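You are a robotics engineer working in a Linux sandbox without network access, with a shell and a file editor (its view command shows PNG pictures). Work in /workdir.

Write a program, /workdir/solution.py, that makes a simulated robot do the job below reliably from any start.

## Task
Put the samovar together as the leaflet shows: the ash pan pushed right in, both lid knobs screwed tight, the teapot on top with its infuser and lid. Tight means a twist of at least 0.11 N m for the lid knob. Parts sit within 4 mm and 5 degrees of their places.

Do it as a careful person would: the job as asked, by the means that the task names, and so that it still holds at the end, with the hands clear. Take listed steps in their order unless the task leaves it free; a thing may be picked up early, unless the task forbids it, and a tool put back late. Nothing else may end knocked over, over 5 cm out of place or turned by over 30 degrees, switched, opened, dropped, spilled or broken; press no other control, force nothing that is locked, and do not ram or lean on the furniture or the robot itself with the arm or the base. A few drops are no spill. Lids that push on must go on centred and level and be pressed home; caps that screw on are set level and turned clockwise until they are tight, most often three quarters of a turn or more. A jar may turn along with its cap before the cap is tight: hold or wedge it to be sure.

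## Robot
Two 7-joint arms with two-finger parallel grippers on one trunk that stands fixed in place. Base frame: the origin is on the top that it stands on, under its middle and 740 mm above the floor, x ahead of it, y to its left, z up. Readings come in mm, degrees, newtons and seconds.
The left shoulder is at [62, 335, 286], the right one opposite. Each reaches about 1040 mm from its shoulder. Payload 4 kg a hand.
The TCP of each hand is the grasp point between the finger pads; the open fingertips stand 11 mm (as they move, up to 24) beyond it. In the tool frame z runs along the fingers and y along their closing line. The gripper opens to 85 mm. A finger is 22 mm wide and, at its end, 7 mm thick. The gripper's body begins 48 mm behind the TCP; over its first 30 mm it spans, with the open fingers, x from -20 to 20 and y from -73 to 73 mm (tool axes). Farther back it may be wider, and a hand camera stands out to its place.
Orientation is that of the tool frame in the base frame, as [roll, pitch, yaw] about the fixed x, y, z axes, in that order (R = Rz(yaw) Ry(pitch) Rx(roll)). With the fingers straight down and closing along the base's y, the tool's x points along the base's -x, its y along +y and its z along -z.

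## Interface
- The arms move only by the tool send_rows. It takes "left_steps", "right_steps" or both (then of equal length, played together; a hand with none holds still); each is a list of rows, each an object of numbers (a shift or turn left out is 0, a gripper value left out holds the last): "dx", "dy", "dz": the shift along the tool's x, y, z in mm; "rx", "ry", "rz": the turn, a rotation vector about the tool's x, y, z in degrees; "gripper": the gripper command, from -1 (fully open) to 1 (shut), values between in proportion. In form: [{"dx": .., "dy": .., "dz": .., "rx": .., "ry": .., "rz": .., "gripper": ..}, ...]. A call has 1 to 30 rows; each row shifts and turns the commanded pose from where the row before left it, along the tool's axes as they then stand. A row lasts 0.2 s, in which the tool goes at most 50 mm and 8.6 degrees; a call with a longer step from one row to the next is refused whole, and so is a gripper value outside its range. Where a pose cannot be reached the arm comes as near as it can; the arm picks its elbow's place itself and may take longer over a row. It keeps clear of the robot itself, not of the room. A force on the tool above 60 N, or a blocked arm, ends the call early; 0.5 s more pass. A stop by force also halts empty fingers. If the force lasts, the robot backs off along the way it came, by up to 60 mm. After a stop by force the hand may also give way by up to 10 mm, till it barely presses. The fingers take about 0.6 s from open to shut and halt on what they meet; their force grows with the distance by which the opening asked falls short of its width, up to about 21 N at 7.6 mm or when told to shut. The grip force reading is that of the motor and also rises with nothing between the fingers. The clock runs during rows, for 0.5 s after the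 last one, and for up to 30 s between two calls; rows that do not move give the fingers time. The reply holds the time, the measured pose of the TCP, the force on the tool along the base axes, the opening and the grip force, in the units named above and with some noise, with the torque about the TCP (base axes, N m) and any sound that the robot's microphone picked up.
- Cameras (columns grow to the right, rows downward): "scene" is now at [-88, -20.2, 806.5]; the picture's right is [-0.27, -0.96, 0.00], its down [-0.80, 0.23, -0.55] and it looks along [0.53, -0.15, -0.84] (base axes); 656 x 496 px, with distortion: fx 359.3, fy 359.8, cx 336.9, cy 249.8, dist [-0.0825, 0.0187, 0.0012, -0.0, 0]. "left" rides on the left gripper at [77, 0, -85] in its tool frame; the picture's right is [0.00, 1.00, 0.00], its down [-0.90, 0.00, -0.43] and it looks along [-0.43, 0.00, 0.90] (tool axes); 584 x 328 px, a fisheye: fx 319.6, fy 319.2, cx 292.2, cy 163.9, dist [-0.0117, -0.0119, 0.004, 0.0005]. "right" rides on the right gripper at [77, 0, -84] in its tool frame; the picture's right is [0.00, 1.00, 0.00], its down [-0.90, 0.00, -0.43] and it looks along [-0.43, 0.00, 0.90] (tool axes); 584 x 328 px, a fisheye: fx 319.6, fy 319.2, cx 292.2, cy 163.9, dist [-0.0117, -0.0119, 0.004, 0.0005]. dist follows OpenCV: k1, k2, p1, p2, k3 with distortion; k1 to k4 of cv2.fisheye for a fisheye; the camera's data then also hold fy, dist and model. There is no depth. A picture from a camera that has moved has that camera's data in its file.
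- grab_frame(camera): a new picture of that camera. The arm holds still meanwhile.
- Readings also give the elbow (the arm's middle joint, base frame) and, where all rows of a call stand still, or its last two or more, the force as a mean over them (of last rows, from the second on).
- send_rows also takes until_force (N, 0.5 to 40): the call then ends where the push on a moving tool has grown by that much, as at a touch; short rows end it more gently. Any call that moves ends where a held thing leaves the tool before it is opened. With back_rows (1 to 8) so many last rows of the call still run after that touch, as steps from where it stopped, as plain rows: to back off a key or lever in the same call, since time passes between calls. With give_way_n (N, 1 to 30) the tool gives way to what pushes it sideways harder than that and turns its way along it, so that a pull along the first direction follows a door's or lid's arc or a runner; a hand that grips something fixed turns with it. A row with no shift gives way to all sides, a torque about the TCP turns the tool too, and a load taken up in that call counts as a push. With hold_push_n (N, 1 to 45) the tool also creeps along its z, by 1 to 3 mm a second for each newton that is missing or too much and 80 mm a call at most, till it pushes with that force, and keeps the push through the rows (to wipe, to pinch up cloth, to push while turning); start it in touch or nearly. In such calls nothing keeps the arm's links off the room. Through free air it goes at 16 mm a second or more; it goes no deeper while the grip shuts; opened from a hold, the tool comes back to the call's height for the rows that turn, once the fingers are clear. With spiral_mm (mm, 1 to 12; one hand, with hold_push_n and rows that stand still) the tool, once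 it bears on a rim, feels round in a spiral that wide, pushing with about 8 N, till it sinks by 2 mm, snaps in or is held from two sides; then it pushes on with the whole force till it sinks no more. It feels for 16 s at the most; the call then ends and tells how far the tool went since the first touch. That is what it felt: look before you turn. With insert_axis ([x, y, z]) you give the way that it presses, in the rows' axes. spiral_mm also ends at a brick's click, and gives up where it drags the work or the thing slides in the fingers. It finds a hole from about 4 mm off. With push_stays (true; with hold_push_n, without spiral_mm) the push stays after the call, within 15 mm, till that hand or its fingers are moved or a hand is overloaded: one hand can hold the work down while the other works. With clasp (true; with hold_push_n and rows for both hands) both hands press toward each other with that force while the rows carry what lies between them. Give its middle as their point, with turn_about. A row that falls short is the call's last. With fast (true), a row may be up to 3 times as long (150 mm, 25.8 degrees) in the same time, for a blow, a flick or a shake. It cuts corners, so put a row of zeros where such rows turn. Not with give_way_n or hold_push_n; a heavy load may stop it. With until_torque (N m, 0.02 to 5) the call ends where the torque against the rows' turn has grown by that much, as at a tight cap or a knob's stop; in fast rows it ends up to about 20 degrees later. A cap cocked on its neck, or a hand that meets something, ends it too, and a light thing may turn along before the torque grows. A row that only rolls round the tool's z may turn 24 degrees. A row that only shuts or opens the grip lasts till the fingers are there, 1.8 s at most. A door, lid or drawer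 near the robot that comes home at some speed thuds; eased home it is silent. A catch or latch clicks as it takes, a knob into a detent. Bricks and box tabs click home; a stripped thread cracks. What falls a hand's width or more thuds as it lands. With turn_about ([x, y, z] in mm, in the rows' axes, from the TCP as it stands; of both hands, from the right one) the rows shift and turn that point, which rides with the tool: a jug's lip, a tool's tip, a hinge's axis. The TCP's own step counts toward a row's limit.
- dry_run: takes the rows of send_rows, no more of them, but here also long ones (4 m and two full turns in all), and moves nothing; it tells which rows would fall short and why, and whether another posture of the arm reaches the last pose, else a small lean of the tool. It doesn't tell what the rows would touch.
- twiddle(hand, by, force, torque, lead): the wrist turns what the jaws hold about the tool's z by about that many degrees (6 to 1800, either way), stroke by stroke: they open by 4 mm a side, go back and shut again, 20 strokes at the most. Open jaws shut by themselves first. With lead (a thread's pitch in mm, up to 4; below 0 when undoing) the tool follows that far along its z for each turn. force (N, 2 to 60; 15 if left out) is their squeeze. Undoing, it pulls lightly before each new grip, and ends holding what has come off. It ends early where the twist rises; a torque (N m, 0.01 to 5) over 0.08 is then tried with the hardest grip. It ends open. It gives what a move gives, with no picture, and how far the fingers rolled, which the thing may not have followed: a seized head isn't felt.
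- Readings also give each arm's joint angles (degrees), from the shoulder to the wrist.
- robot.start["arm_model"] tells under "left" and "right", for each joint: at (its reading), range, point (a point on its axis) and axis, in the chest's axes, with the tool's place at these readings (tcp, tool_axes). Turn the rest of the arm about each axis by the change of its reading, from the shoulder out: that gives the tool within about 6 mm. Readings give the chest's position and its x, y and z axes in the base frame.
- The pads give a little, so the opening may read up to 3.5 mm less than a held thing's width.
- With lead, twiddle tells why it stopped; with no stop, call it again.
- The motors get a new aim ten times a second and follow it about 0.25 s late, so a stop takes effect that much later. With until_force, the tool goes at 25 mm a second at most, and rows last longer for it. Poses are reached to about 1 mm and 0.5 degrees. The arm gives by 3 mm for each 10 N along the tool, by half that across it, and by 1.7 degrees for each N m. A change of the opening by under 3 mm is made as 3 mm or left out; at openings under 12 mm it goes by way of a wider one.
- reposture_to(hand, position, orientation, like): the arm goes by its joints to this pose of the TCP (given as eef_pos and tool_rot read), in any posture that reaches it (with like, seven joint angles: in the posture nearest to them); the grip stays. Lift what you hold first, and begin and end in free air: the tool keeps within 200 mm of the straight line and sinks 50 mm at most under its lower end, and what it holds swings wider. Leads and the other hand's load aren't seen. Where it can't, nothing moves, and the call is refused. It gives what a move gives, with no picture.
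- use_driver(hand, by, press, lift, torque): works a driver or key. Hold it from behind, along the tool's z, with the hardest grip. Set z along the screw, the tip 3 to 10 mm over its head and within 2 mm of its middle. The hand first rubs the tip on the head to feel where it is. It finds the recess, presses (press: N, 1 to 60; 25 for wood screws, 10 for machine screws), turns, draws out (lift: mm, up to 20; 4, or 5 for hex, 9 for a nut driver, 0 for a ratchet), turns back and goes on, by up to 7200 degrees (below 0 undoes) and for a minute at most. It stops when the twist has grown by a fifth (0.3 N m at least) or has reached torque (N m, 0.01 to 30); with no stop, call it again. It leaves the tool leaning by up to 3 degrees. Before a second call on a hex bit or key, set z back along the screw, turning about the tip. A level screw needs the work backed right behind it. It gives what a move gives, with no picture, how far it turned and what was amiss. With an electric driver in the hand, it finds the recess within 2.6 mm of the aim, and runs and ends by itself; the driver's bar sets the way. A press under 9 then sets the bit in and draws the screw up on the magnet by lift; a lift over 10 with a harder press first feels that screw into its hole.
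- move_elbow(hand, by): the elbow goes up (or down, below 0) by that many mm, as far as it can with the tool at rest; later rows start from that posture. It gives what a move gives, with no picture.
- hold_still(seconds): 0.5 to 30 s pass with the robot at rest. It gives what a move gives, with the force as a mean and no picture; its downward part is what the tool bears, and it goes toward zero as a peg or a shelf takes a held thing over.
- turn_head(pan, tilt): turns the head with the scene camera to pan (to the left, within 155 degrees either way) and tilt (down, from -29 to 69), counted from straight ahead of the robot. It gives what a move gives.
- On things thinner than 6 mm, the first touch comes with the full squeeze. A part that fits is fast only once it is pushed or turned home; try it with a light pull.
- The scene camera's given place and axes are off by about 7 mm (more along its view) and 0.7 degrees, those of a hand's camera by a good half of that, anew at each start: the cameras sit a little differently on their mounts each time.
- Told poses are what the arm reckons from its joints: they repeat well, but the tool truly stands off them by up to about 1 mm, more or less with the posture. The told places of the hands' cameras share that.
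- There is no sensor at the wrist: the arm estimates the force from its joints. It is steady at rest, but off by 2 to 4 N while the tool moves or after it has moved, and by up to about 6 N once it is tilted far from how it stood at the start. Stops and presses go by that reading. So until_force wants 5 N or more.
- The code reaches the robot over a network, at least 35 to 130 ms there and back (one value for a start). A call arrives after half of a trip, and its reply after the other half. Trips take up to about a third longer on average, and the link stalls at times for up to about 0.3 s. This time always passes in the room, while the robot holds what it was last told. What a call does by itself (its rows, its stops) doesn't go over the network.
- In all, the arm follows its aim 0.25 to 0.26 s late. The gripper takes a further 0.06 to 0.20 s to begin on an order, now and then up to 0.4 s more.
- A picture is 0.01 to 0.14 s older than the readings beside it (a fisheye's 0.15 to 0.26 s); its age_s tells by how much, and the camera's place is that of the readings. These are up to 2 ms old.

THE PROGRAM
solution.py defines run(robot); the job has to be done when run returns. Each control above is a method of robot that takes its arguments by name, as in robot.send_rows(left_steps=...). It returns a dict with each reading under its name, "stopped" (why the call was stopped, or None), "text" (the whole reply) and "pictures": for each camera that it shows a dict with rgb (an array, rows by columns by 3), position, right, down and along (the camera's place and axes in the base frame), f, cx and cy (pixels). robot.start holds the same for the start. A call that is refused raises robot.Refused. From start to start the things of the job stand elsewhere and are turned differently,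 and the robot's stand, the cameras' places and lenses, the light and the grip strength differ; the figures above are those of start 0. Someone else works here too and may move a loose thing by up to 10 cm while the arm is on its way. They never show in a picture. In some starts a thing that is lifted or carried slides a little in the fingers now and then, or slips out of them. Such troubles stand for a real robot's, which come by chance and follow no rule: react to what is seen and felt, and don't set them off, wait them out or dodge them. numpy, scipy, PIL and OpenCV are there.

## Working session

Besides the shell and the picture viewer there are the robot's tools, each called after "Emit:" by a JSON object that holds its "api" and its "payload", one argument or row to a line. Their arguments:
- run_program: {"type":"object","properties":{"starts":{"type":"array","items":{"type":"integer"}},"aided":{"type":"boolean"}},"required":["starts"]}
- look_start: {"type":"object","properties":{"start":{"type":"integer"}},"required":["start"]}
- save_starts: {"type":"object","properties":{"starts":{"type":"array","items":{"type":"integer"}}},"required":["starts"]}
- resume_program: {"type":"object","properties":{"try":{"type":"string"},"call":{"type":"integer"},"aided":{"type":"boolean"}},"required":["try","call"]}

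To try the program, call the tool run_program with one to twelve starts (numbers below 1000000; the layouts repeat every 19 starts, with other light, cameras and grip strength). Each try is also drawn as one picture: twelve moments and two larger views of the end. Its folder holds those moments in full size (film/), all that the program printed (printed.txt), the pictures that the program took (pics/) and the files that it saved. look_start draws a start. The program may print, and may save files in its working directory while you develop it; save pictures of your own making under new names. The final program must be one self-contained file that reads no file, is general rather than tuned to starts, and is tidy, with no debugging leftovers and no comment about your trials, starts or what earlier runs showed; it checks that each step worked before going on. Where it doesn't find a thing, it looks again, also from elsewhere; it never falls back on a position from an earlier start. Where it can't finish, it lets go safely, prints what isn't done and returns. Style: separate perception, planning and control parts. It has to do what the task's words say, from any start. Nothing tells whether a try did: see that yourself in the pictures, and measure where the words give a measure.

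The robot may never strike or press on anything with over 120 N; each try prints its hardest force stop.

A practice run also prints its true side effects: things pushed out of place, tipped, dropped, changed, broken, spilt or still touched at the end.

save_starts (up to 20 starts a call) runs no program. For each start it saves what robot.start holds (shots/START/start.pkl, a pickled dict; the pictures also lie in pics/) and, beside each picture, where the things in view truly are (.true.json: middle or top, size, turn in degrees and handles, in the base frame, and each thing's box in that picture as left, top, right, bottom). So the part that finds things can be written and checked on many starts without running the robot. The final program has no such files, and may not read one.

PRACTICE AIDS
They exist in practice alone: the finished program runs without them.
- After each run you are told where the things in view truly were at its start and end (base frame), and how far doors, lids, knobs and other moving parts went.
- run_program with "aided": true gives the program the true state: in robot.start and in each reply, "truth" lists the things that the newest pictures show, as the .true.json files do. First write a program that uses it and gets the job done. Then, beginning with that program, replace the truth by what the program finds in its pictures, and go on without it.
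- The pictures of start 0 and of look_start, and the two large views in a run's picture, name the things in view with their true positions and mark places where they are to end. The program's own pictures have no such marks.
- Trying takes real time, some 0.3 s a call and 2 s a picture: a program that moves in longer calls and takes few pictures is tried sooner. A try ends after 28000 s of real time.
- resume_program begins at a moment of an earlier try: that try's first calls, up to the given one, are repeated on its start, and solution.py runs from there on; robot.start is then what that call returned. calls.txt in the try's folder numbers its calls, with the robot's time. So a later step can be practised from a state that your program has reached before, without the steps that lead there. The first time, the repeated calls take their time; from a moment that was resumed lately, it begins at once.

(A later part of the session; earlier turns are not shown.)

Emit:
{"api": "run_program", "payload": {
  "starts": [2013,2014,2015,2016,2017,2018,2019,2020,2021,2024,2027,2029],
  "aided": true
}}

```text
start 2013: the program ran to its end; ended at 975 s after 466 calls; force stops 0; side effects: none; picture: runs/053_start2013/film.png
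truly, at the start (base frame, mm): samovar boiler middle [257.0, 139.0, 90.0], turned 13.0 degrees; ash pan middle [562.0, 116.0, 14.0], turned 115.0 degrees; tap handle middle [353.0, -29.0, 24.0], turned -120.0 degrees; charcoal insert middle [453.0, -158.0, 51.0], turned 151.0 degrees; boiler lid middle [121.0, -73.0, 16.0], turned 138.0 degrees; teapot ring middle [819.0, 297.0, 16.0], turned 99.0 degrees; enamel teapot middle [522.0, 410.0, 36.0], turned -149.0 degrees; tea infuser middle [603.0, 337.0, 26.0], turned 147.0 degrees; teapot lid middle [671.0, 167.0, 16.0], turned -134.0 degrees; lid knob middle [385.0, -246.0, 11.0], turned 33.0 degrees; lid knob middle [398.0, -112.0, 33.0], turned 37.0 degrees; samovar leaflet middle [293.0, 543.0, 133.0], turned 44.0 degrees; small parts block middle [351.0, -147.0, 15.0], turned 37.0 degrees
truly, at the end (base frame, mm): samovar boiler middle [255.0, 136.0, 90.0], turned 38.0 degrees; ash pan middle [326.0, 114.0, 30.0], turned 38.0 degrees; tap handle middle [194.0, 89.0, 90.0], turned -142.0 degrees; boiler lid middle [290.0, 162.0, 170.0], turned -141.0 degrees; teapot ring middle [289.0, 161.0, 200.0], turned -73.0 degrees; enamel teapot middle [288.0, 160.0, 246.0], turned 37.0 degrees; tea infuser middle [288.0, 160.0, 268.0], turned 110.0 degrees; teapot lid middle [289.0, 160.0, 303.0], turned -156.0 degrees; lid knob middle [247.0, 127.0, 192.0], turned 71.0 degrees; lid knob middle [333.0, 196.0, 192.0], turned -155.0 degrees; samovar leaflet middle [293.0, 543.0, 133.0], turned 44.0 degrees
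243 (left hand): the held thing left the tool; the comma
250 the knob 1 lies otherwise than planned
466 The samovar is assembled.
466 END real 1987 s

start 2014: the program ran to its end; ended at 1106 s after 560 calls; force stops 0; side effects: none; picture: runs/053_start2014/film.png
truly, at the start (base frame, mm): samovar boiler middle [464.0, -203.0, 90.0], turned 177.0 degrees; ash pan middle [643.0, -314.0, 14.0], turned 13.0 degrees; tap handle middle [155.0, -325.0, 24.0], turned 70.0 degrees; charcoal insert middle [413.0, -45.0, 51.0], turned -145.0 degrees; boiler lid middle [154.0, -89.0, 16.0], turned 8.0 degrees; teapot ring middle [532.0, -55.0, 16.0], turned -26.0 degrees; enamel teapot middle [749.0, -129.0, 36.0], turned -53.0 degrees; tea infuser middle [775.0, -271.0, 26.0], turned -114.0 degrees; teapot lid middle [982.0, -129.0, 16.0], turned -6.0 degrees; lid knob middle [215.0, -377.0, 11.0], turned 14.0 degrees; lid knob middle [438.0, -422.0, 11.0], turned -11.0 degrees; small parts block middle [351.0, -371.0, 15.0], turned -12.0 degrees
truly, at the end (base frame, mm): samovar boiler middle [452.0, -195.0, 90.0], turned -135.0 degrees; ash pan middle [379.0, -183.0, 29.0], turned -135.0 degrees; tap handle middle [506.0, -140.0, 90.0], turned 46.0 degrees; charcoal insert middle [422.0, -225.0, 141.0], turned -174.0 degrees; boiler lid middle [423.0, -225.0, 170.0], turned -137.0 degrees; teapot ring middle [421.0, -225.0, 200.0], turned -71.0 degrees; enamel teapot middle [423.0, -225.0, 246.0], turned -133.0 degrees; tea infuser middle [423.0, -226.0, 268.0], turned -69.0 degrees; teapot lid middle [425.0, -226.0, 303.0], turned -80.0 degrees; lid knob middle [463.0, -187.0, 192.0], turned -59.0 degrees; lid knob middle [382.0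, -262.0, 192.0], turned -175.0 degrees
276 the samovar is not where it was
560 The samovar is assembled.
560 END real 2272 s

start 2015: the program ran to its end; ended at 1079 s after 560 calls; force stops 0; side effects: none; picture: runs/053_start2015/film.png
truly, at the start (base frame, mm): samovar boiler middle [505.0, -115.0, 90.0], turned -90.0 degrees; ash pan middle [588.0, -300.0, 14.0], turned 2.0 degrees; tap handle middle [357.0, -365.0, 24.0], turned -137.0 degrees; charcoal insert middle [89.0, -217.0, 51.0], turned 123.0 degrees; boiler lid middle [222.0, -46.0, 16.0], turned -29.0 degrees; teapot ring middle [644.0, 61.0, 16.0], turned 14.0 degrees; enamel teapot middle [840.0, -120.0, 36.0], turned -168.0 degrees; tea infuser middle [644.0, -115.0, 26.0], turned 94.0 degrees; teapot lid middle [784.0, -283.0, 16.0], turned 149.0 degrees; lid knob middle [182.0, -349.0, 11.0], turned -71.0 degrees; lid knob middle [257.0, -255.0, 11.0], turned -99.0 degrees; small parts block middle [269.0, -205.0, 15.0], turned 21.0 degrees; samovar leaflet middle [751.0, 266.0, 133.0], turned 4.0 degrees
truly, at the end (base frame, mm): samovar boiler middle [508.0, -116.0, 90.0], turned -90.0 degrees; ash pan middle [448.0, -160.0, 29.0], turned -90.0 degrees; tap handle middle [508.0, -39.0, 90.0], turned -90.0 degrees; charcoal insert middle [507.0, -159.0, 141.0], turned -178.0 degrees; boiler lid middle [508.0, -159.0, 170.0], turned 91.0 degrees; teapot ring middle [508.0, -160.0, 200.0], turned 14.0 degrees; enamel teapot middle [509.0, -160.0, 246.0], turned -90.0 degrees; tea infuser middle [508.0, -160.0, 268.0], turned 95.0 degrees; teapot lid middle [508.0, -160.0, 303.0], turned 119.0 degrees; lid knob middle [507.0, -104.0, 192.0], turned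 9.0 degrees; lid knob middle [510.0, -214.0, 192.0], turned 74.0 degrees
275 there is no way to bring the knob 2 to its seat
452 the teapot does not find its seat
560 The samovar is assembled.
560 END real 2309 s

start 2016: the program ran to its end; ended at 976 s after 456 calls; force stops 0; side effects: none; picture: runs/053_start2016/film.png
truly, at the start (base frame, mm): samovar boiler middle [259.0, 102.0, 90.0], turned 33.0 degrees; ash pan middle [594.0, 43.0, 14.0], turned 97.0 degrees; tap handle middle [274.0, -309.0, 24.0], turned 130.0 degrees; charcoal insert middle [465.0, -7.0, 51.0], turned -38.0 degrees; boiler lid middle [108.0, -103.0, 16.0], turned 140.0 degrees; teapot ring middle [508.0, 295.0, 16.0], turned -137.0 degrees; enamel teapot middle [628.0, 424.0, 36.0], turned -148.0 degrees; tea infuser middle [664.0, 152.0, 26.0], turned -110.0 degrees; teapot lid middle [860.0, 164.0, 16.0], turned 142.0 degrees; lid knob middle [379.0, -256.0, 11.0], turned 162.0 degrees; lid knob middle [430.0, -156.0, 11.0], turned -173.0 degrees; small parts block middle [321.0, -212.0, 15.0], turned 39.0 degrees; samovar leaflet middle [379.0, 507.0, 133.0], turned 50.0 degrees
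truly, at the end (base frame, mm): samovar boiler middle [240.0, 124.0, 90.0], turned 8.0 degrees; ash pan middle [291.0, 70.0, 29.0], turned 8.0 degrees; tap handle middle [163.0, 113.0, 90.0], turned -172.0 degrees; boiler lid middle [282.0, 129.0, 170.0], turned -172.0 degrees; teapot ring middle [281.0, 130.0, 200.0], turned -158.0 degrees; enamel teapot middle [281.0, 130.0, 246.0], turned 8.0 degrees; tea infuser middle [281.0, 130.0, 268.0], turned -132.0 degrees; teapot lid middle [281.0, 129.0, 303.0], turned 16.0 degrees; lid knob middle [228.0, 122.0, 192.0], turned -83.0 degrees; lid knob middle [337.0, 137.0, 192.0], turned -65.0 degrees; samovar leaflet middle [379.0, 507.0, 133.0], turned 50.0 degrees
456 The samovar is assembled.
456 END real 2009 s

start 2017: the program ran to its end; ended at 1046 s after 550 calls; force stops 0; side effects: none; picture: runs/053_start2017/film.png
truly, at the start (base frame, mm): samovar boiler middle [326.0, 169.0, 90.0], turned -50.0 degrees; ash pan middle [579.0, 186.0, 14.0], turned 94.0 degrees; tap handle middle [448.0, -163.0, 24.0], turned 45.0 degrees; charcoal insert middle [580.0, 2.0, 51.0], turned -67.0 degrees; boiler lid middle [174.0, -61.0, 16.0], turned -10.0 degrees; teapot ring middle [397.0, 334.0, 16.0], turned -63.0 degrees; enamel teapot middle [592.0, 421.0, 36.0], turned 142.0 degrees; tea infuser middle [654.0, 254.0, 26.0], turned 46.0 degrees; teapot lid middle [520.0, 315.0, 16.0], turned 166.0 degrees; lid knob middle [358.0, -99.0, 11.0], turned 56.0 degrees; lid knob middle [484.0, 8.0, 11.0], turned 77.0 degrees; samovar leaflet middle [293.0, 567.0, 133.0], turned 61.0 degrees; small parts block middle [409.0, -146.0, 15.0], turned 48.0 degrees
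truly, at the end (base frame, mm): samovar boiler middle [332.0, 172.0, 90.0], turned -50.0 degrees; ash pan middle [313.0, 100.0, 30.0], turned -50.0 degrees; tap handle middle [283.0, 232.0, 90.0], turned -50.0 degrees; boiler lid middle [358.0, 140.0, 170.0], turned -51.0 degrees; teapot ring middle [360.0, 137.0, 200.0], turned -84.0 degrees; enamel teapot middle [361.0, 137.0, 246.0], turned -47.0 degrees; tea infuser middle [361.0, 137.0, 268.0], turned 16.0 degrees; teapot lid middle [360.0, 138.0, 303.0], turned 135.0 degrees; lid knob middle [324.0, 183.0, 192.0], turned -26.0 degrees; lid knob middle [393.0, 97.0, 192.0], turned 146.0 degrees; samovar leaflet middle [293.0, 567.0, 133.0], turned 61.0 degrees
114 (right hand): the held thing left the tool; the comm
118 the handle lies otherwise than planned
261 the knob is not where it was
550 The samovar is assembled.
550 END real 2377 s

start 2018: the program ran to its end; ended at 407 s after 179 calls; force stops 0; side effects: none; picture: runs/053_start2018/film.png
truly, at the start (base frame, mm): samovar boiler middle [325.0, 202.0, 90.0], turned 46.0 degrees; ash pan middle [580.0, 89.0, 14.0], turned -125.0 degrees; tap handle middle [220.0, -15.0, 24.0], turned -149.0 degrees; charcoal insert middle [514.0, -49.0, 51.0], turned -23.0 degrees; boiler lid middle [138.0, -122.0, 16.0], turned 56.0 degrees; teapot ring middle [714.0, 192.0, 16.0], turned 125.0 degrees; enamel teapot middle [638.0, 438.0, 36.0], turned 88.0 degrees; tea infuser middle [504.0, 315.0, 26.0], turned 94.0 degrees; teapot lid middle [812.0, 306.0, 16.0], turned 21.0 degrees; lid knob middle [352.0, 1.0, 27.0], turned -95.0 degrees; lid knob middle [443.0, -16.0, 11.0], turned 41.0 degrees; small parts block middle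 [349.0, -13.0, 15.0], turned 45.0 degrees; samovar leaflet middle [398.0, 598.0, 133.0], turned 51.0 degrees
truly, at the end (base frame, mm): samovar boiler middle [391.0, 150.0, 90.0], turned 47.0 degrees; ash pan middle [580.0, 89.0, 14.0], turned -125.0 degrees; tap handle middle [220.0, -15.0, 24.0], turned -149.0 degrees; charcoal insert middle [514.0, -49.0, 51.0], turned -23.0 degrees; boiler lid middle [138.0, -122.0, 16.0], turned 56.0 degrees; teapot ring middle [714.0, 192.0, 16.0], turned 125.0 degrees; enamel teapot middle [638.0, 438.0, 36.0], turned 88.0 degrees; tea infuser middle [504.0, 315.0, 26.0], turned 94.0 degrees; teapot lid middle [812.0, 306.0, 16.0], turned 21.0 degrees; lid knob middle [352.0, 1.0, 27.0], turned -95.0 degrees; lid knob middle [443.0, -16.0, 11.0], turned 41.0 degrees; samovar leaflet middle [398.0, 598.0, 133.0], turned 51.0 degrees
33 the samovar is not where it was
41 the samovar is not where it was
47 the samovar is not where it was
53 the samovar is not where it was
59 the samovar is not where it was
65 the samovar is not where it was
71 the samovar is not where it was
77 the samovar is not where it was
83 the samovar is not where it was
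89 the samovar is not where it was
95 the samovar is not where it was
101 the samovar is not where it was
107 the samovar is not where it was
113 the samovar is not where it was
119 the samovar is not where it was
125 the samovar is not where it was
131 the samovar is not where it was
137 the samovar is not where it was
143 the samovar is not where it was
149 the samovar is not where it was
155 the samovar is not where it was
161 the samovar is not where it was
167 the samovar is not where it was
173 the samovar is not where it was
179 Not done: pan, handle, insert, lid, knob 1, knob 2, 
179 END real 922 s

start 2019: the program ran to its end; ended at 947 s after 459 calls; force stops 0; side effects: none; picture: runs/053_start2019/film.png
truly, at the start (base frame, mm): samovar boiler middle [369.0, 15.0, 90.0], turned -73.0 degrees; ash pan middle [427.0, -182.0, 14.0], turned -46.0 degrees; tap handle middle [444.0, -320.0, 24.0], turned 16.0 degrees; charcoal insert middle [233.0, -137.0, 51.0], turned -169.0 degrees; boiler lid middle [49.0, -173.0, 16.0], turned 10.0 degrees; teapot ring middle [596.0, -266.0, 16.0], turned 149.0 degrees; enamel teapot middle [837.0, -145.0, 36.0], turned -44.0 degrees; tea infuser middle [699.0, -93.0, 26.0], turned 2.0 degrees; teapot lid middle [700.0, -279.0, 16.0], turned -56.0 degrees; lid knob middle [224.0, -368.0, 11.0], turned 173.0 degrees; lid knob middle [282.0, -374.0, 11.0], turned -150.0 degrees; small parts block middle [213.0, -309.0, 15.0], turned 4.0 degrees
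truly, at the end (base frame, mm): samovar boiler middle [379.0, 50.0, 90.0], turned -73.0 degrees; ash pan middle [333.0, -9.0, 29.0], turned -73.0 degrees; tap handle middle [356.0, 124.0, 90.0], turned 107.0 degrees; charcoal insert middle [392.0, 9.0, 141.0], turned -137.0 degrees; boiler lid middle [390.0, 9.0, 170.0], turned 107.0 degrees; teapot ring middle [391.0, 9.0, 200.0], turned -164.0 degrees; enamel teapot middle [391.0, 9.0, 246.0], turned -72.0 degrees; tea infuser middle [391.0, 9.0, 268.0], turned 20.0 degrees; teapot lid middle [392.0, 8.0, 303.0], turned -9.0 degrees; lid knob middle [375.0, 62.0, 192.0], turned -102.0 degrees; lid knob middle [406.0, -43.0, 192.0], turned -61.0 degrees; samovar leaflet middle [601.0, 294.0, 133.0], turned 1.0 degrees
56 the pan is not where it was
66 the pan lies otherwise than planned
459 The samovar is assembled.
459 END real 2025 s

start 2020: the program ran to its end; ended at 1877 s after 1027 calls; force stops 0; side effects: none; picture: runs/053_start2020/film.png
truly, at the start (base frame, mm): samovar boiler middle [160.0, 114.0, 90.0], turned 13.0 degrees; ash pan middle [469.0, 111.0, 14.0], turned -179.0 degrees; tap handle middle [420.0, -143.0, 24.0], turned -103.0 degrees; charcoal insert middle [348.0, -12.0, 51.0], turned 141.0 degrees; boiler lid middle [23.0, -180.0, 16.0], turned 42.0 degrees; teapot ring middle [602.0, 69.0, 16.0], turned 63.0 degrees; enamel teapot middle [449.0, 283.0, 36.0], turned 40.0 degrees; tea infuser middle [534.0, 198.0, 26.0], turned 62.0 degrees; teapot lid middle [708.0, 309.0, 16.0], turned -33.0 degrees; lid knob middle [219.0, -109.0, 27.0], turned 98.0 degrees; lid knob middle [380.0, -234.0, 11.0], turned 29.0 degrees; small parts block middle [256.0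, -114.0, 15.0], turned 14.0 degrees
truly, at the end (base frame, mm): samovar boiler middle [246.0, 153.0, 90.0], turned -35.0 degrees; ash pan middle [247.0, 78.0, 30.0], turned -35.0 degrees; tap handle middle [183.0, 197.0, 90.0], turned 146.0 degrees; boiler lid middle [280.0, 129.0, 170.0], turned 145.0 degrees; teapot ring middle [282.0, 129.0, 200.0], turned 88.0 degrees; enamel teapot middle [282.0, 129.0, 246.0], turned -35.0 degrees; tea infuser middle [281.0, 129.0, 268.0], turned 27.0 degrees; teapot lid middle [280.0, 129.0, 303.0], turned -68.0 degrees; lid knob middle [325.0, 98.0, 192.0], turned -27.0 degrees; lid knob middle [235.0, 161.0, 192.0], turned -59.0 degrees; samovar leaflet middle [374.0, 519.0, 133.0], turned 40.0 degrees
317 the knob 1 does not sit right
350 the knob 1 does not sit right
383 the knob 1 does not sit right
416 the knob 1 does not sit right
449 the knob 1 does not sit right
482 the knob 1 does not sit right
515 the knob 1 does not sit right
548 the knob 1 does not sit right
581 the knob 1 does not sit right
615 the knob 1 does not sit right
648 the knob 1 does not sit right
682 the knob 1 does not sit right
715 the knob 1 does not sit right
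749 the knob 1 does not sit right
783 the knob 1 does not sit right
844 the knob is not where it was
851 the knob 2 lies otherwise than planned
1027 The samovar is assembled.
1027 END real 3243 s

start 2021: the program ran to its end; ended at 1288 s after 608 calls; force stops 0; side effects: none; picture: runs/053_start2021/film.png
truly, at the start (base frame, mm): samovar boiler middle [396.0, 111.0, 90.0], turned -136.0 degrees; ash pan middle [628.0, 140.0, 14.0], turned 49.0 degrees; tap handle middle [268.0, -232.0, 24.0], turned -136.0 degrees; charcoal insert middle [306.0, 201.0, 51.0], turned 58.0 degrees; boiler lid middle [153.0, -98.0, 16.0], turned 78.0 degrees; teapot ring middle [212.0, 184.0, 16.0], turned -136.0 degrees; enamel teapot middle [584.0, 487.0, 36.0], turned -2.0 degrees; tea infuser middle [603.0, 281.0, 26.0], turned -14.0 degrees; teapot lid middle [837.0, 385.0, 16.0], turned -161.0 degrees; lid knob middle [448.0, -136.0, 11.0], turned -119.0 degrees; lid knob middle [498.0, -30.0, 11.0], turned -11.0 degrees; small parts block middle [379.0, -135.0, 15.0], turned 48.0 degrees; samovar leaflet middle [372.0, 596.0, 133.0], turned 58.0 degrees
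truly, at the end (base frame, mm): samovar boiler middle [417.0, 75.0, 90.0], turned -111.0 degrees; ash pan middle [346.0, 56.0, 29.0], turned -111.0 degrees; tap handle middle [445.0, 147.0, 90.0], turned -110.0 degrees; boiler lid middle [403.0, 36.0, 170.0], turned 69.0 degrees; teapot ring middle [404.0, 36.0, 200.0], turned -172.0 degrees; enamel teapot middle [405.0, 35.0, 246.0], turned -111.0 degrees; tea infuser middle [403.0, 34.0, 268.0], turned -34.0 degrees; teapot lid middle [403.0, 34.0, 303.0], turned 74.0 degrees; lid knob middle [384.0, -16.0, 192.0], turned -49.0 degrees; lid knob middle [423.0, 87.0, 192.0], turned 22.0 degrees; samovar leaflet middle [372.0, 596.0, 133.0], turned 58.0 degrees
160 the samovar is not where it was
160 the fingers did not get hold of the boiler's rim
608 The samovar is assembled.
608 END real 2497 s

start 2024: the program ran to its end; ended at 978 s after 464 calls; force stops 0; side effects: none; picture: runs/053_start2024/film.png
truly, at the start (base frame, mm): samovar boiler middle [388.0, 167.0, 90.0], turned 55.0 degrees; ash pan middle [636.0, 157.0, 14.0], turned 23.0 degrees; tap handle middle [536.0, 97.0, 24.0], turned -161.0 degrees; charcoal insert middle [255.0, 53.0, 51.0], turned -17.0 degrees; boiler lid middle [115.0, -106.0, 16.0], turned -152.0 degrees; teapot ring middle [537.0, 321.0, 16.0], turned -83.0 degrees; enamel teapot middle [635.0, 601.0, 36.0], turned 62.0 degrees; tea infuser middle [642.0, 443.0, 26.0], turned 79.0 degrees; teapot lid middle [792.0, 409.0, 16.0], turned -57.0 degrees; lid knob middle [426.0, -138.0, 11.0], turned -76.0 degrees; lid knob middle [476.0, -75.0, 11.0], turned -92.0 degrees; samovar leaflet middle [366.0, 616.0, 133.0], turned 58.0 degrees;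 small parts block middle [388.0, -103.0, 15.0], turned 49.0 degrees
truly, at the end (base frame, mm): samovar boiler middle [363.0, 106.0, 90.0], turned 56.0 degrees; ash pan middle [437.0, 107.0, 30.0], turned 56.0 degrees; tap handle middle [320.0, 42.0, 90.0], turned -124.0 degrees; boiler lid middle [387.0, 142.0, 170.0], turned -124.0 degrees; teapot ring middle [387.0, 142.0, 200.0], turned -86.0 degrees; enamel teapot middle [386.0, 141.0, 246.0], turned 56.0 degrees; tea infuser middle [387.0, 142.0, 268.0], turned 30.0 degrees; teapot lid middle [386.0, 142.0, 303.0], turned -105.0 degrees; lid knob middle [356.0, 96.0, 192.0], turned 112.0 degrees; samovar leaflet middle [366.0, 616.0, 133.0], turned 58.0 degrees
23 the views of the boiler don't agree
269 the knob 2 lies otherwise than planned
464 The samovar is assembled.
464 END real 1999 s

start 2027: the program ran to its end; ended at 1311 s after 658 calls; force stops 0; side effects: none; picture: runs/053_start2027/film.png
truly, at the start (base frame, mm): samovar boiler middle [479.0, 126.0, 90.0], turned 4.0 degrees; ash pan middle [443.0, 273.0, 14.0], turned -62.0 degrees; tap handle middle [552.0, 253.0, 24.0], turned 89.0 degrees; charcoal insert middle [718.0, 200.0, 51.0], turned -165.0 degrees; boiler lid middle [895.0, 110.0, 16.0], turned -143.0 degrees; teapot ring middle [285.0, 291.0, 16.0], turned 91.0 degrees; enamel teapot middle [273.0, 58.0, 36.0], turned 75.0 degrees; tea infuser middle [269.0, 197.0, 26.0], turned -96.0 degrees; teapot lid middle [156.0, 253.0, 16.0], turned 0.0 degrees; lid knob middle [681.0, 435.0, 11.0], turned 124.0 degrees; lid knob middle [620.0, 393.0, 11.0], turned 110.0 degrees; samovar leaflet middle [325.0, -191.0, 133.0], turned -172.0 degrees
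truly, at the end (base frame, mm): samovar boiler middle [479.0, 126.0, 90.0], turned 32.0 degrees; ash pan middle [548.0, 97.0, 29.0], turned 32.0 degrees; tap handle middle [414.0, 85.0, 90.0], turned -149.0 degrees; boiler lid middle [515.0, 149.0, 170.0], turned -149.0 degrees; teapot ring middle [516.0, 148.0, 200.0], turned 76.0 degrees; enamel teapot middle [516.0, 149.0, 246.0], turned 32.0 degrees; tea infuser middle [517.0, 149.0, 268.0], turned 11.0 degrees; teapot lid middle [517.0, 149.0, 303.0], turned 136.0 degrees; lid knob middle [468.0, 120.0, 192.0], turned -2.0 degrees; samovar leaflet middle [325.0, -191.0, 133.0], turned -172.0 degrees
162 in row 3 (left hand): the held thing left the tool; 
165 the insert slipped out
347 (left hand): the held thing left the tool; the comma
351 the knob 2 lies otherwise than planned
522 the ring does not find its seat
658 The samovar is assembled.
658 END real 2853 s

start 2029: the program ran to its end; ended at 978 s after 476 calls; force stops 0; side effects: none; picture: runs/053_start2029/film.png
truly, at the start (base frame, mm): samovar boiler middle [239.0, 234.0, 90.0], turned -40.0 degrees; ash pan middle [517.0, 152.0, 14.0], turned -88.0 degrees; tap handle middle [437.0, -73.0, 24.0], turned 66.0 degrees; charcoal insert middle [356.0, 5.0, 51.0], turned 12.0 degrees; boiler lid middle [164.0, 11.0, 16.0], turned 44.0 degrees; teapot ring middle [475.0, 339.0, 16.0], turned -88.0 degrees; enamel teapot middle [643.0, 455.0, 36.0], turned -173.0 degrees; tea infuser middle [563.0, 273.0, 26.0], turned 159.0 degrees; teapot lid middle [756.0, 323.0, 16.0], turned -100.0 degrees; lid knob middle [349.0, -162.0, 11.0], turned 122.0 degrees; lid knob middle [472.0, -102.0, 11.0], turned 12.0 degrees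; samovar leaflet middle [378.0, 578.0, 133.0], turned 42.0 degrees; small parts block middle [311.0, -134.0, 15.0], turned 42.0 degrees
truly, at the end (base frame, mm): samovar boiler middle [282.0, 240.0, 90.0], turned -63.0 degrees; ash pan middle [248.0, 174.0, 29.0], turned -62.0 degrees; tap handle middle [247.0, 309.0, 90.0], turned 117.0 degrees; boiler lid middle [301.0, 203.0, 170.0], turned 117.0 degrees; teapot ring middle [302.0, 202.0, 200.0], turned -121.0 degrees; enamel teapot middle [303.0, 202.0, 246.0], turned -63.0 degrees; tea infuser middle [302.0, 202.0, 268.0], turned 142.0 degrees; teapot lid middle [301.0, 202.0, 303.0], turned -133.0 degrees; lid knob middle [276.0, 252.0, 192.0], turned 10.0 degrees; lid knob middle [327.0, 154.0, 192.0], turned 87.0 degrees; samovar leaflet middle [378.0, 578.0, 133.0], turned 42.0 degrees
476 The samovar is assembled.
476 END real 1973 s
```

```bash
cd /workdir; W=200 dev/log 053_start2018 0 48 | grep -v "send \|repo "; echo; W=220 dev/log 053_start2020 290 352 | grep -v "send \|repo "
```

```text
[3 t0] room [1288. 856.] drawings 9.6 [396. 580.] <leaflet [-2.6 -17.5 3.9] yaw -1.0 tilt 0.0/0> <boiler est-true [-0.4 -18.9 -0.] yaw -0.4 tilt 0.0/0>
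[14 t37] mount left [0.33 0.83 -3.7 -0.2 0.45 0.12] [np.float64(0.75), np.float64(0.77), np.float64(0.79), np.float64(0.75)] <boiler [0.9 0.2 -0.] yaw 0.3 tilt 0.0/0>
[25 t74] mount right [2.14 -3.47 2.01 -0.41 0.31 -0.04] [np.float64(0.84), np.float64(0.73), np.float64(0.79), np.float64(0.02)] <boiler [-65.4 52.8 -0.] yaw -0.5 tilt 0.0/0>
[27 t83] mount scene [-10.88 13.12 -30.85 -2.55 -4.44 0.63]
[27 t83] room [1312. 880.] drawings 10.4 [405. 587.] <leaflet [6.4 -10.2 3.9] yaw 1.0 tilt 0.0/0> <boiler est-true [-65.4 52.8 -0.] yaw -0.5 tilt 0.0/0>
[27 t83] review scene changed ['block new', 'teapot new', 'ring new', 'pan new', 'potlid new', 'insert new'] missing ['handle', 'knob 1', 'knob 2', 'infuser']
[27 t83] review left changed ['teapot 96', 'pan 98'] missing ['handle', 'insert', 'knob 1', 'knob 2', 'ring', 'infuser', 'potlid']
[27 t83] review right changed ['block 89', 'potlid 106', 'handle new', 'knob 1 new', 'infuser new'] missing ['insert', 'knob 2', 'ring']
[27 t83] review left changed ['lid 84'] missing ['insert', 'knob 2', 'ring']
[27 t83] review right changed ['ring 696'] missing ['insert', 'knob 2']
[27 t83] mount scene [-21.81 22.91 -41.54 -1.96 -3.61 0.77]
[27 t83] review scene changed ['block 89', 'pan 94', 'handle 87', 'lid new', 'teapot new', 'insert new'] missing ['knob 1', 'knob 2', 'ring', 'potlid']
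[27 t83] STATE pan
[28 t83] review scene changed [] missing ['knob 1', 'knob 2', 'ring', 'potlid']
[28 t83] LOOK AT [395. 45. 12.]
[31 t120] review right changed ['block 89', 'lid 87', 'potlid new'] missing ['pan', 'knob 1', 'knob 2', 'ring', 'infuser']
[31 t120] LOOK AT [185. 150. 12.]
[33 t134] Trouble: the samovar is not where it was
[37 t143] sight samovar scene True 1.00/0.72/0.86 <boiler [-65. 52.6 -0.] yaw -0.2 tilt 0.0/0>
[37 t143] LOOK AT [354.7 233.28 180.]
[40 t149] sight samovar left True 0.85/0.87/0.94 <boiler [1.5 0.3 -0.] yaw 0.9 tilt 0.0/0>
[40 t149] STATE pan
[41 t149] Trouble: the samovar is not where it was
[43 t154] sight samovar scene True 1.00/0.73/0.86 <boiler [-65. 52.5 -0.] yaw -0.2 tilt 0.0/0>
[43 t154] LOOK AT [354.7 233.23 180.]
[46 t160] sight samovar left True 0.84/0.90/0.93 <boiler [60. 2.6 -0.] yaw 89.0 tilt 0.0/0>
[46 t160] STATE pan
[47 t160] Trouble: the samovar is not where it was

[292 t546] in fingers knob 1 [-0. 0.17 -0.25 0. 0. -0.] 0.87/0.81/0.74 op 21.6 <knob 1 [0.1 0.5 -0.2] yaw - tilt 0.3/0>
[292 t546] samovar moved [0.77 1.06 0.14] 0.66/0.90/0.87 <boiler [1.5 -0.6 -0.] yaw 0.4 tilt 0.0/0> <lid est-true [1.5 -0.4 0.] yaw -0.0 tilt 0.0/0>
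[296 t564] in fingers knob 1 [0. -0.23 -0.04 -0. 0. 0.] 0.88/0.79/0.56 op 21.6 <knob 1 [0.1 -0.5 -0.1] yaw - tilt 0.2/0>
[296 t564] samovar moved [-0.53 -0.6 -0.25] 0.62/0.94/0.85 <boiler [0.8 -0.7 -0.] yaw 0.1 tilt 0.0/0> <lid est-true [0.8 -0.4 0.] yaw 0.2 tilt 0.0/0>
[298 t568] inserted knob 1 short 3.4
[299 t632] twiddle [234.7 157.9 215.3] [29. -2. -15. 127. -0. 54. 149.] {'stopped': None, 'time_s': 632.1, 'fingers rolled': 1020.0, 'strokes': 6}
[300 t654] twiddle [235.8 157.8 214.7] [24. -1. -19. 126. -1. 54. -36.] {'stopped': 'the twist at the wrist rose to the torque asked for', 'time_s': 654.2, 'fingers rolled': 42.0, 'strokes': 2}
[301 t666] twiddle [236. 158.6 214.5] [24. -1. -19. 126. -0. 55. -28.] {'stopped': 'the twist at the wrist rose to the torque asked for', 'time_s': 665.6, 'fingers rolled': 2.0, 'strokes': 2}
[302 t666] samovar moved [0.5 -1.22 1.57] 0.66/0.90/0.96 <boiler [-0.2 -2.9 -0.] yaw 1.7 tilt 0.0/0> <lid est-true [0.6 -0.1 0.] yaw 2.1 tilt 0.0/0>
[302 t666] inspect knob 1 None off [-0.64 -0.01 0. -0. 0. 0.] 1.00/0.78/0.73 <knob 1 [-0.3 -0.2 -0.6] yaw - tilt 0.0/0>
[313 t675] samovar moved [-0. 0.05 -1.79] 0.74/0.91/0.90 <boiler [0.6 -1.8 -0.] yaw -0.1 tilt 0.0/0> <lid est-true [0.8 -0.6 0.] yaw -1.0 tilt 0.0/0>
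[313 t675] inspect knob 1 None off [-0.7 -0.04 0. -0. 0. -0.] 1.00/0.71/0.78 1.00/0.69/0.81 <knob 1 [0.6 -0.1 -0.6] yaw - tilt 0.0/0>
[313 t675] LOOK AT [281.03 127.09 207.8]
[317 t685] samovar moved [0.48 0.75 0.24] 0.95/0.92/0.86 <boiler [1.3 -1.6 -0.] yaw 0.1 tilt 0.0/0> <lid est-true [1.1 -0.1 0.] yaw 0.5 tilt 0.0/0>
[317 t685] samovar moved [0.01 -0.59 -0.46] 0.94/0.84/0.92 <boiler [1.2 -1.8 -0.] yaw -0.4 tilt 0.0/0> <lid est-true [1.3 -0.7 0.] yaw 0.9 tilt 0.0/0>
[317 t685] Trouble: the knob 1 does not sit right
[317 t685] STATE knob 1
[317 t685] LOOK AT [239.54 154.62 179.79]
[321 t694] samovar moved [-0.48 -0.1 0.3] 0.85/0.94/0.91 <boiler [0.6 -1.8 -0.] yaw -0.1 tilt 0.0/0> <lid est-true [0.7 -0.2 0.] yaw 0.9 tilt 0.0/0>
[321 t694] inspect knob 1 None off [-0.39 -0.02 0. -0. 0. 0.] 1.00/0.73/0.80 1.00/0.61/0.79 <knob 1 [0.5 -0.1 -0.6] yaw - tilt 0.0/0>
[321 t694] LOOK AT [281.08 127.13 207.8]
[325 t703] samovar moved [0.28 0.59 0.05] 0.95/0.92/0.86 <boiler [1.2 -1.5 -0.] yaw -0.0 tilt 0.0/0> <lid est-true [0.8 0.1 0.] yaw 0.5 tilt 0.0/0>
[325 t703] samovar moved [-0.55 -0.31 -0.26] 0.94/0.83/0.92 <boiler [0.7 -1.2 -0.] yaw -0.3 tilt 0.0/0> <lid est-true [0.9 -0.1 0.] yaw 1.1 tilt 0.0/0>
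[331 t709] inspect knob 1 None off [-0.22 -0.02 0. 0. -0. 0.] 1.00/0.77/0.72 1.00/0.81/0.72 <knob 1 [0.5 -0.6 -0.6] yaw - tilt 0.0/0>
[335 t714] samovar moved [0.02 -0.55 -0.38] 0.75/0.90/0.86 <boiler [0.5 -1.5 -0.] yaw -0.6 tilt 0.0/0> <lid est-true [0.8 -0.1 0.] yaw 0.7 tilt 0.0/0>
[335 t714] inspect knob 1 None off [-0.19 -0.02 0. -0. 0. -0.] 0.89/0.84/0.78 <knob 1 [-0.5 -0.6 -0.6] yaw - tilt 0.0/0>
[346 t727] samovar moved [0.36 1.21 0.74] 0.75/0.91/0.89 <boiler [1.2 -1.1 -0.] yaw 0.1 tilt 0.0/0> <lid est-true [0.5 0.1 0.] yaw -1.1 tilt 0.0/0>
[346 t727] inspect knob 1 None off [-0.85 -0.05 0. -0. 0. -0.] 1.00/0.68/0.78 1.00/0.68/0.84 <knob 1 [-0.1 0.4 -0.6] yaw - tilt 0.0/0>
[346 t727] LOOK AT [281.71 127.83 207.8]
[350 t736] samovar moved [-0.4 -0.05 0.02] 0.95/0.92/0.86 <boiler [0.8 -1. -0.] yaw 0.1 tilt 0.0/0> <lid est-true [0.1 0.5 0.] yaw 0.6 tilt 0.0/0>
[350 t736] samovar moved [0.15 -0.44 -0.21] 0.94/0.83/0.92 <boiler [0.8 -1.3 -0.] yaw -0.1 tilt 0.0/0> <lid est-true [0.5 0.1 0.] yaw 1.1 tilt 0.0/0>
[350 t736] Trouble: the knob 1 does not sit right
[350 t736] STATE knob 1
[350 t736] LOOK AT [239.36 155.12 179.79]
```

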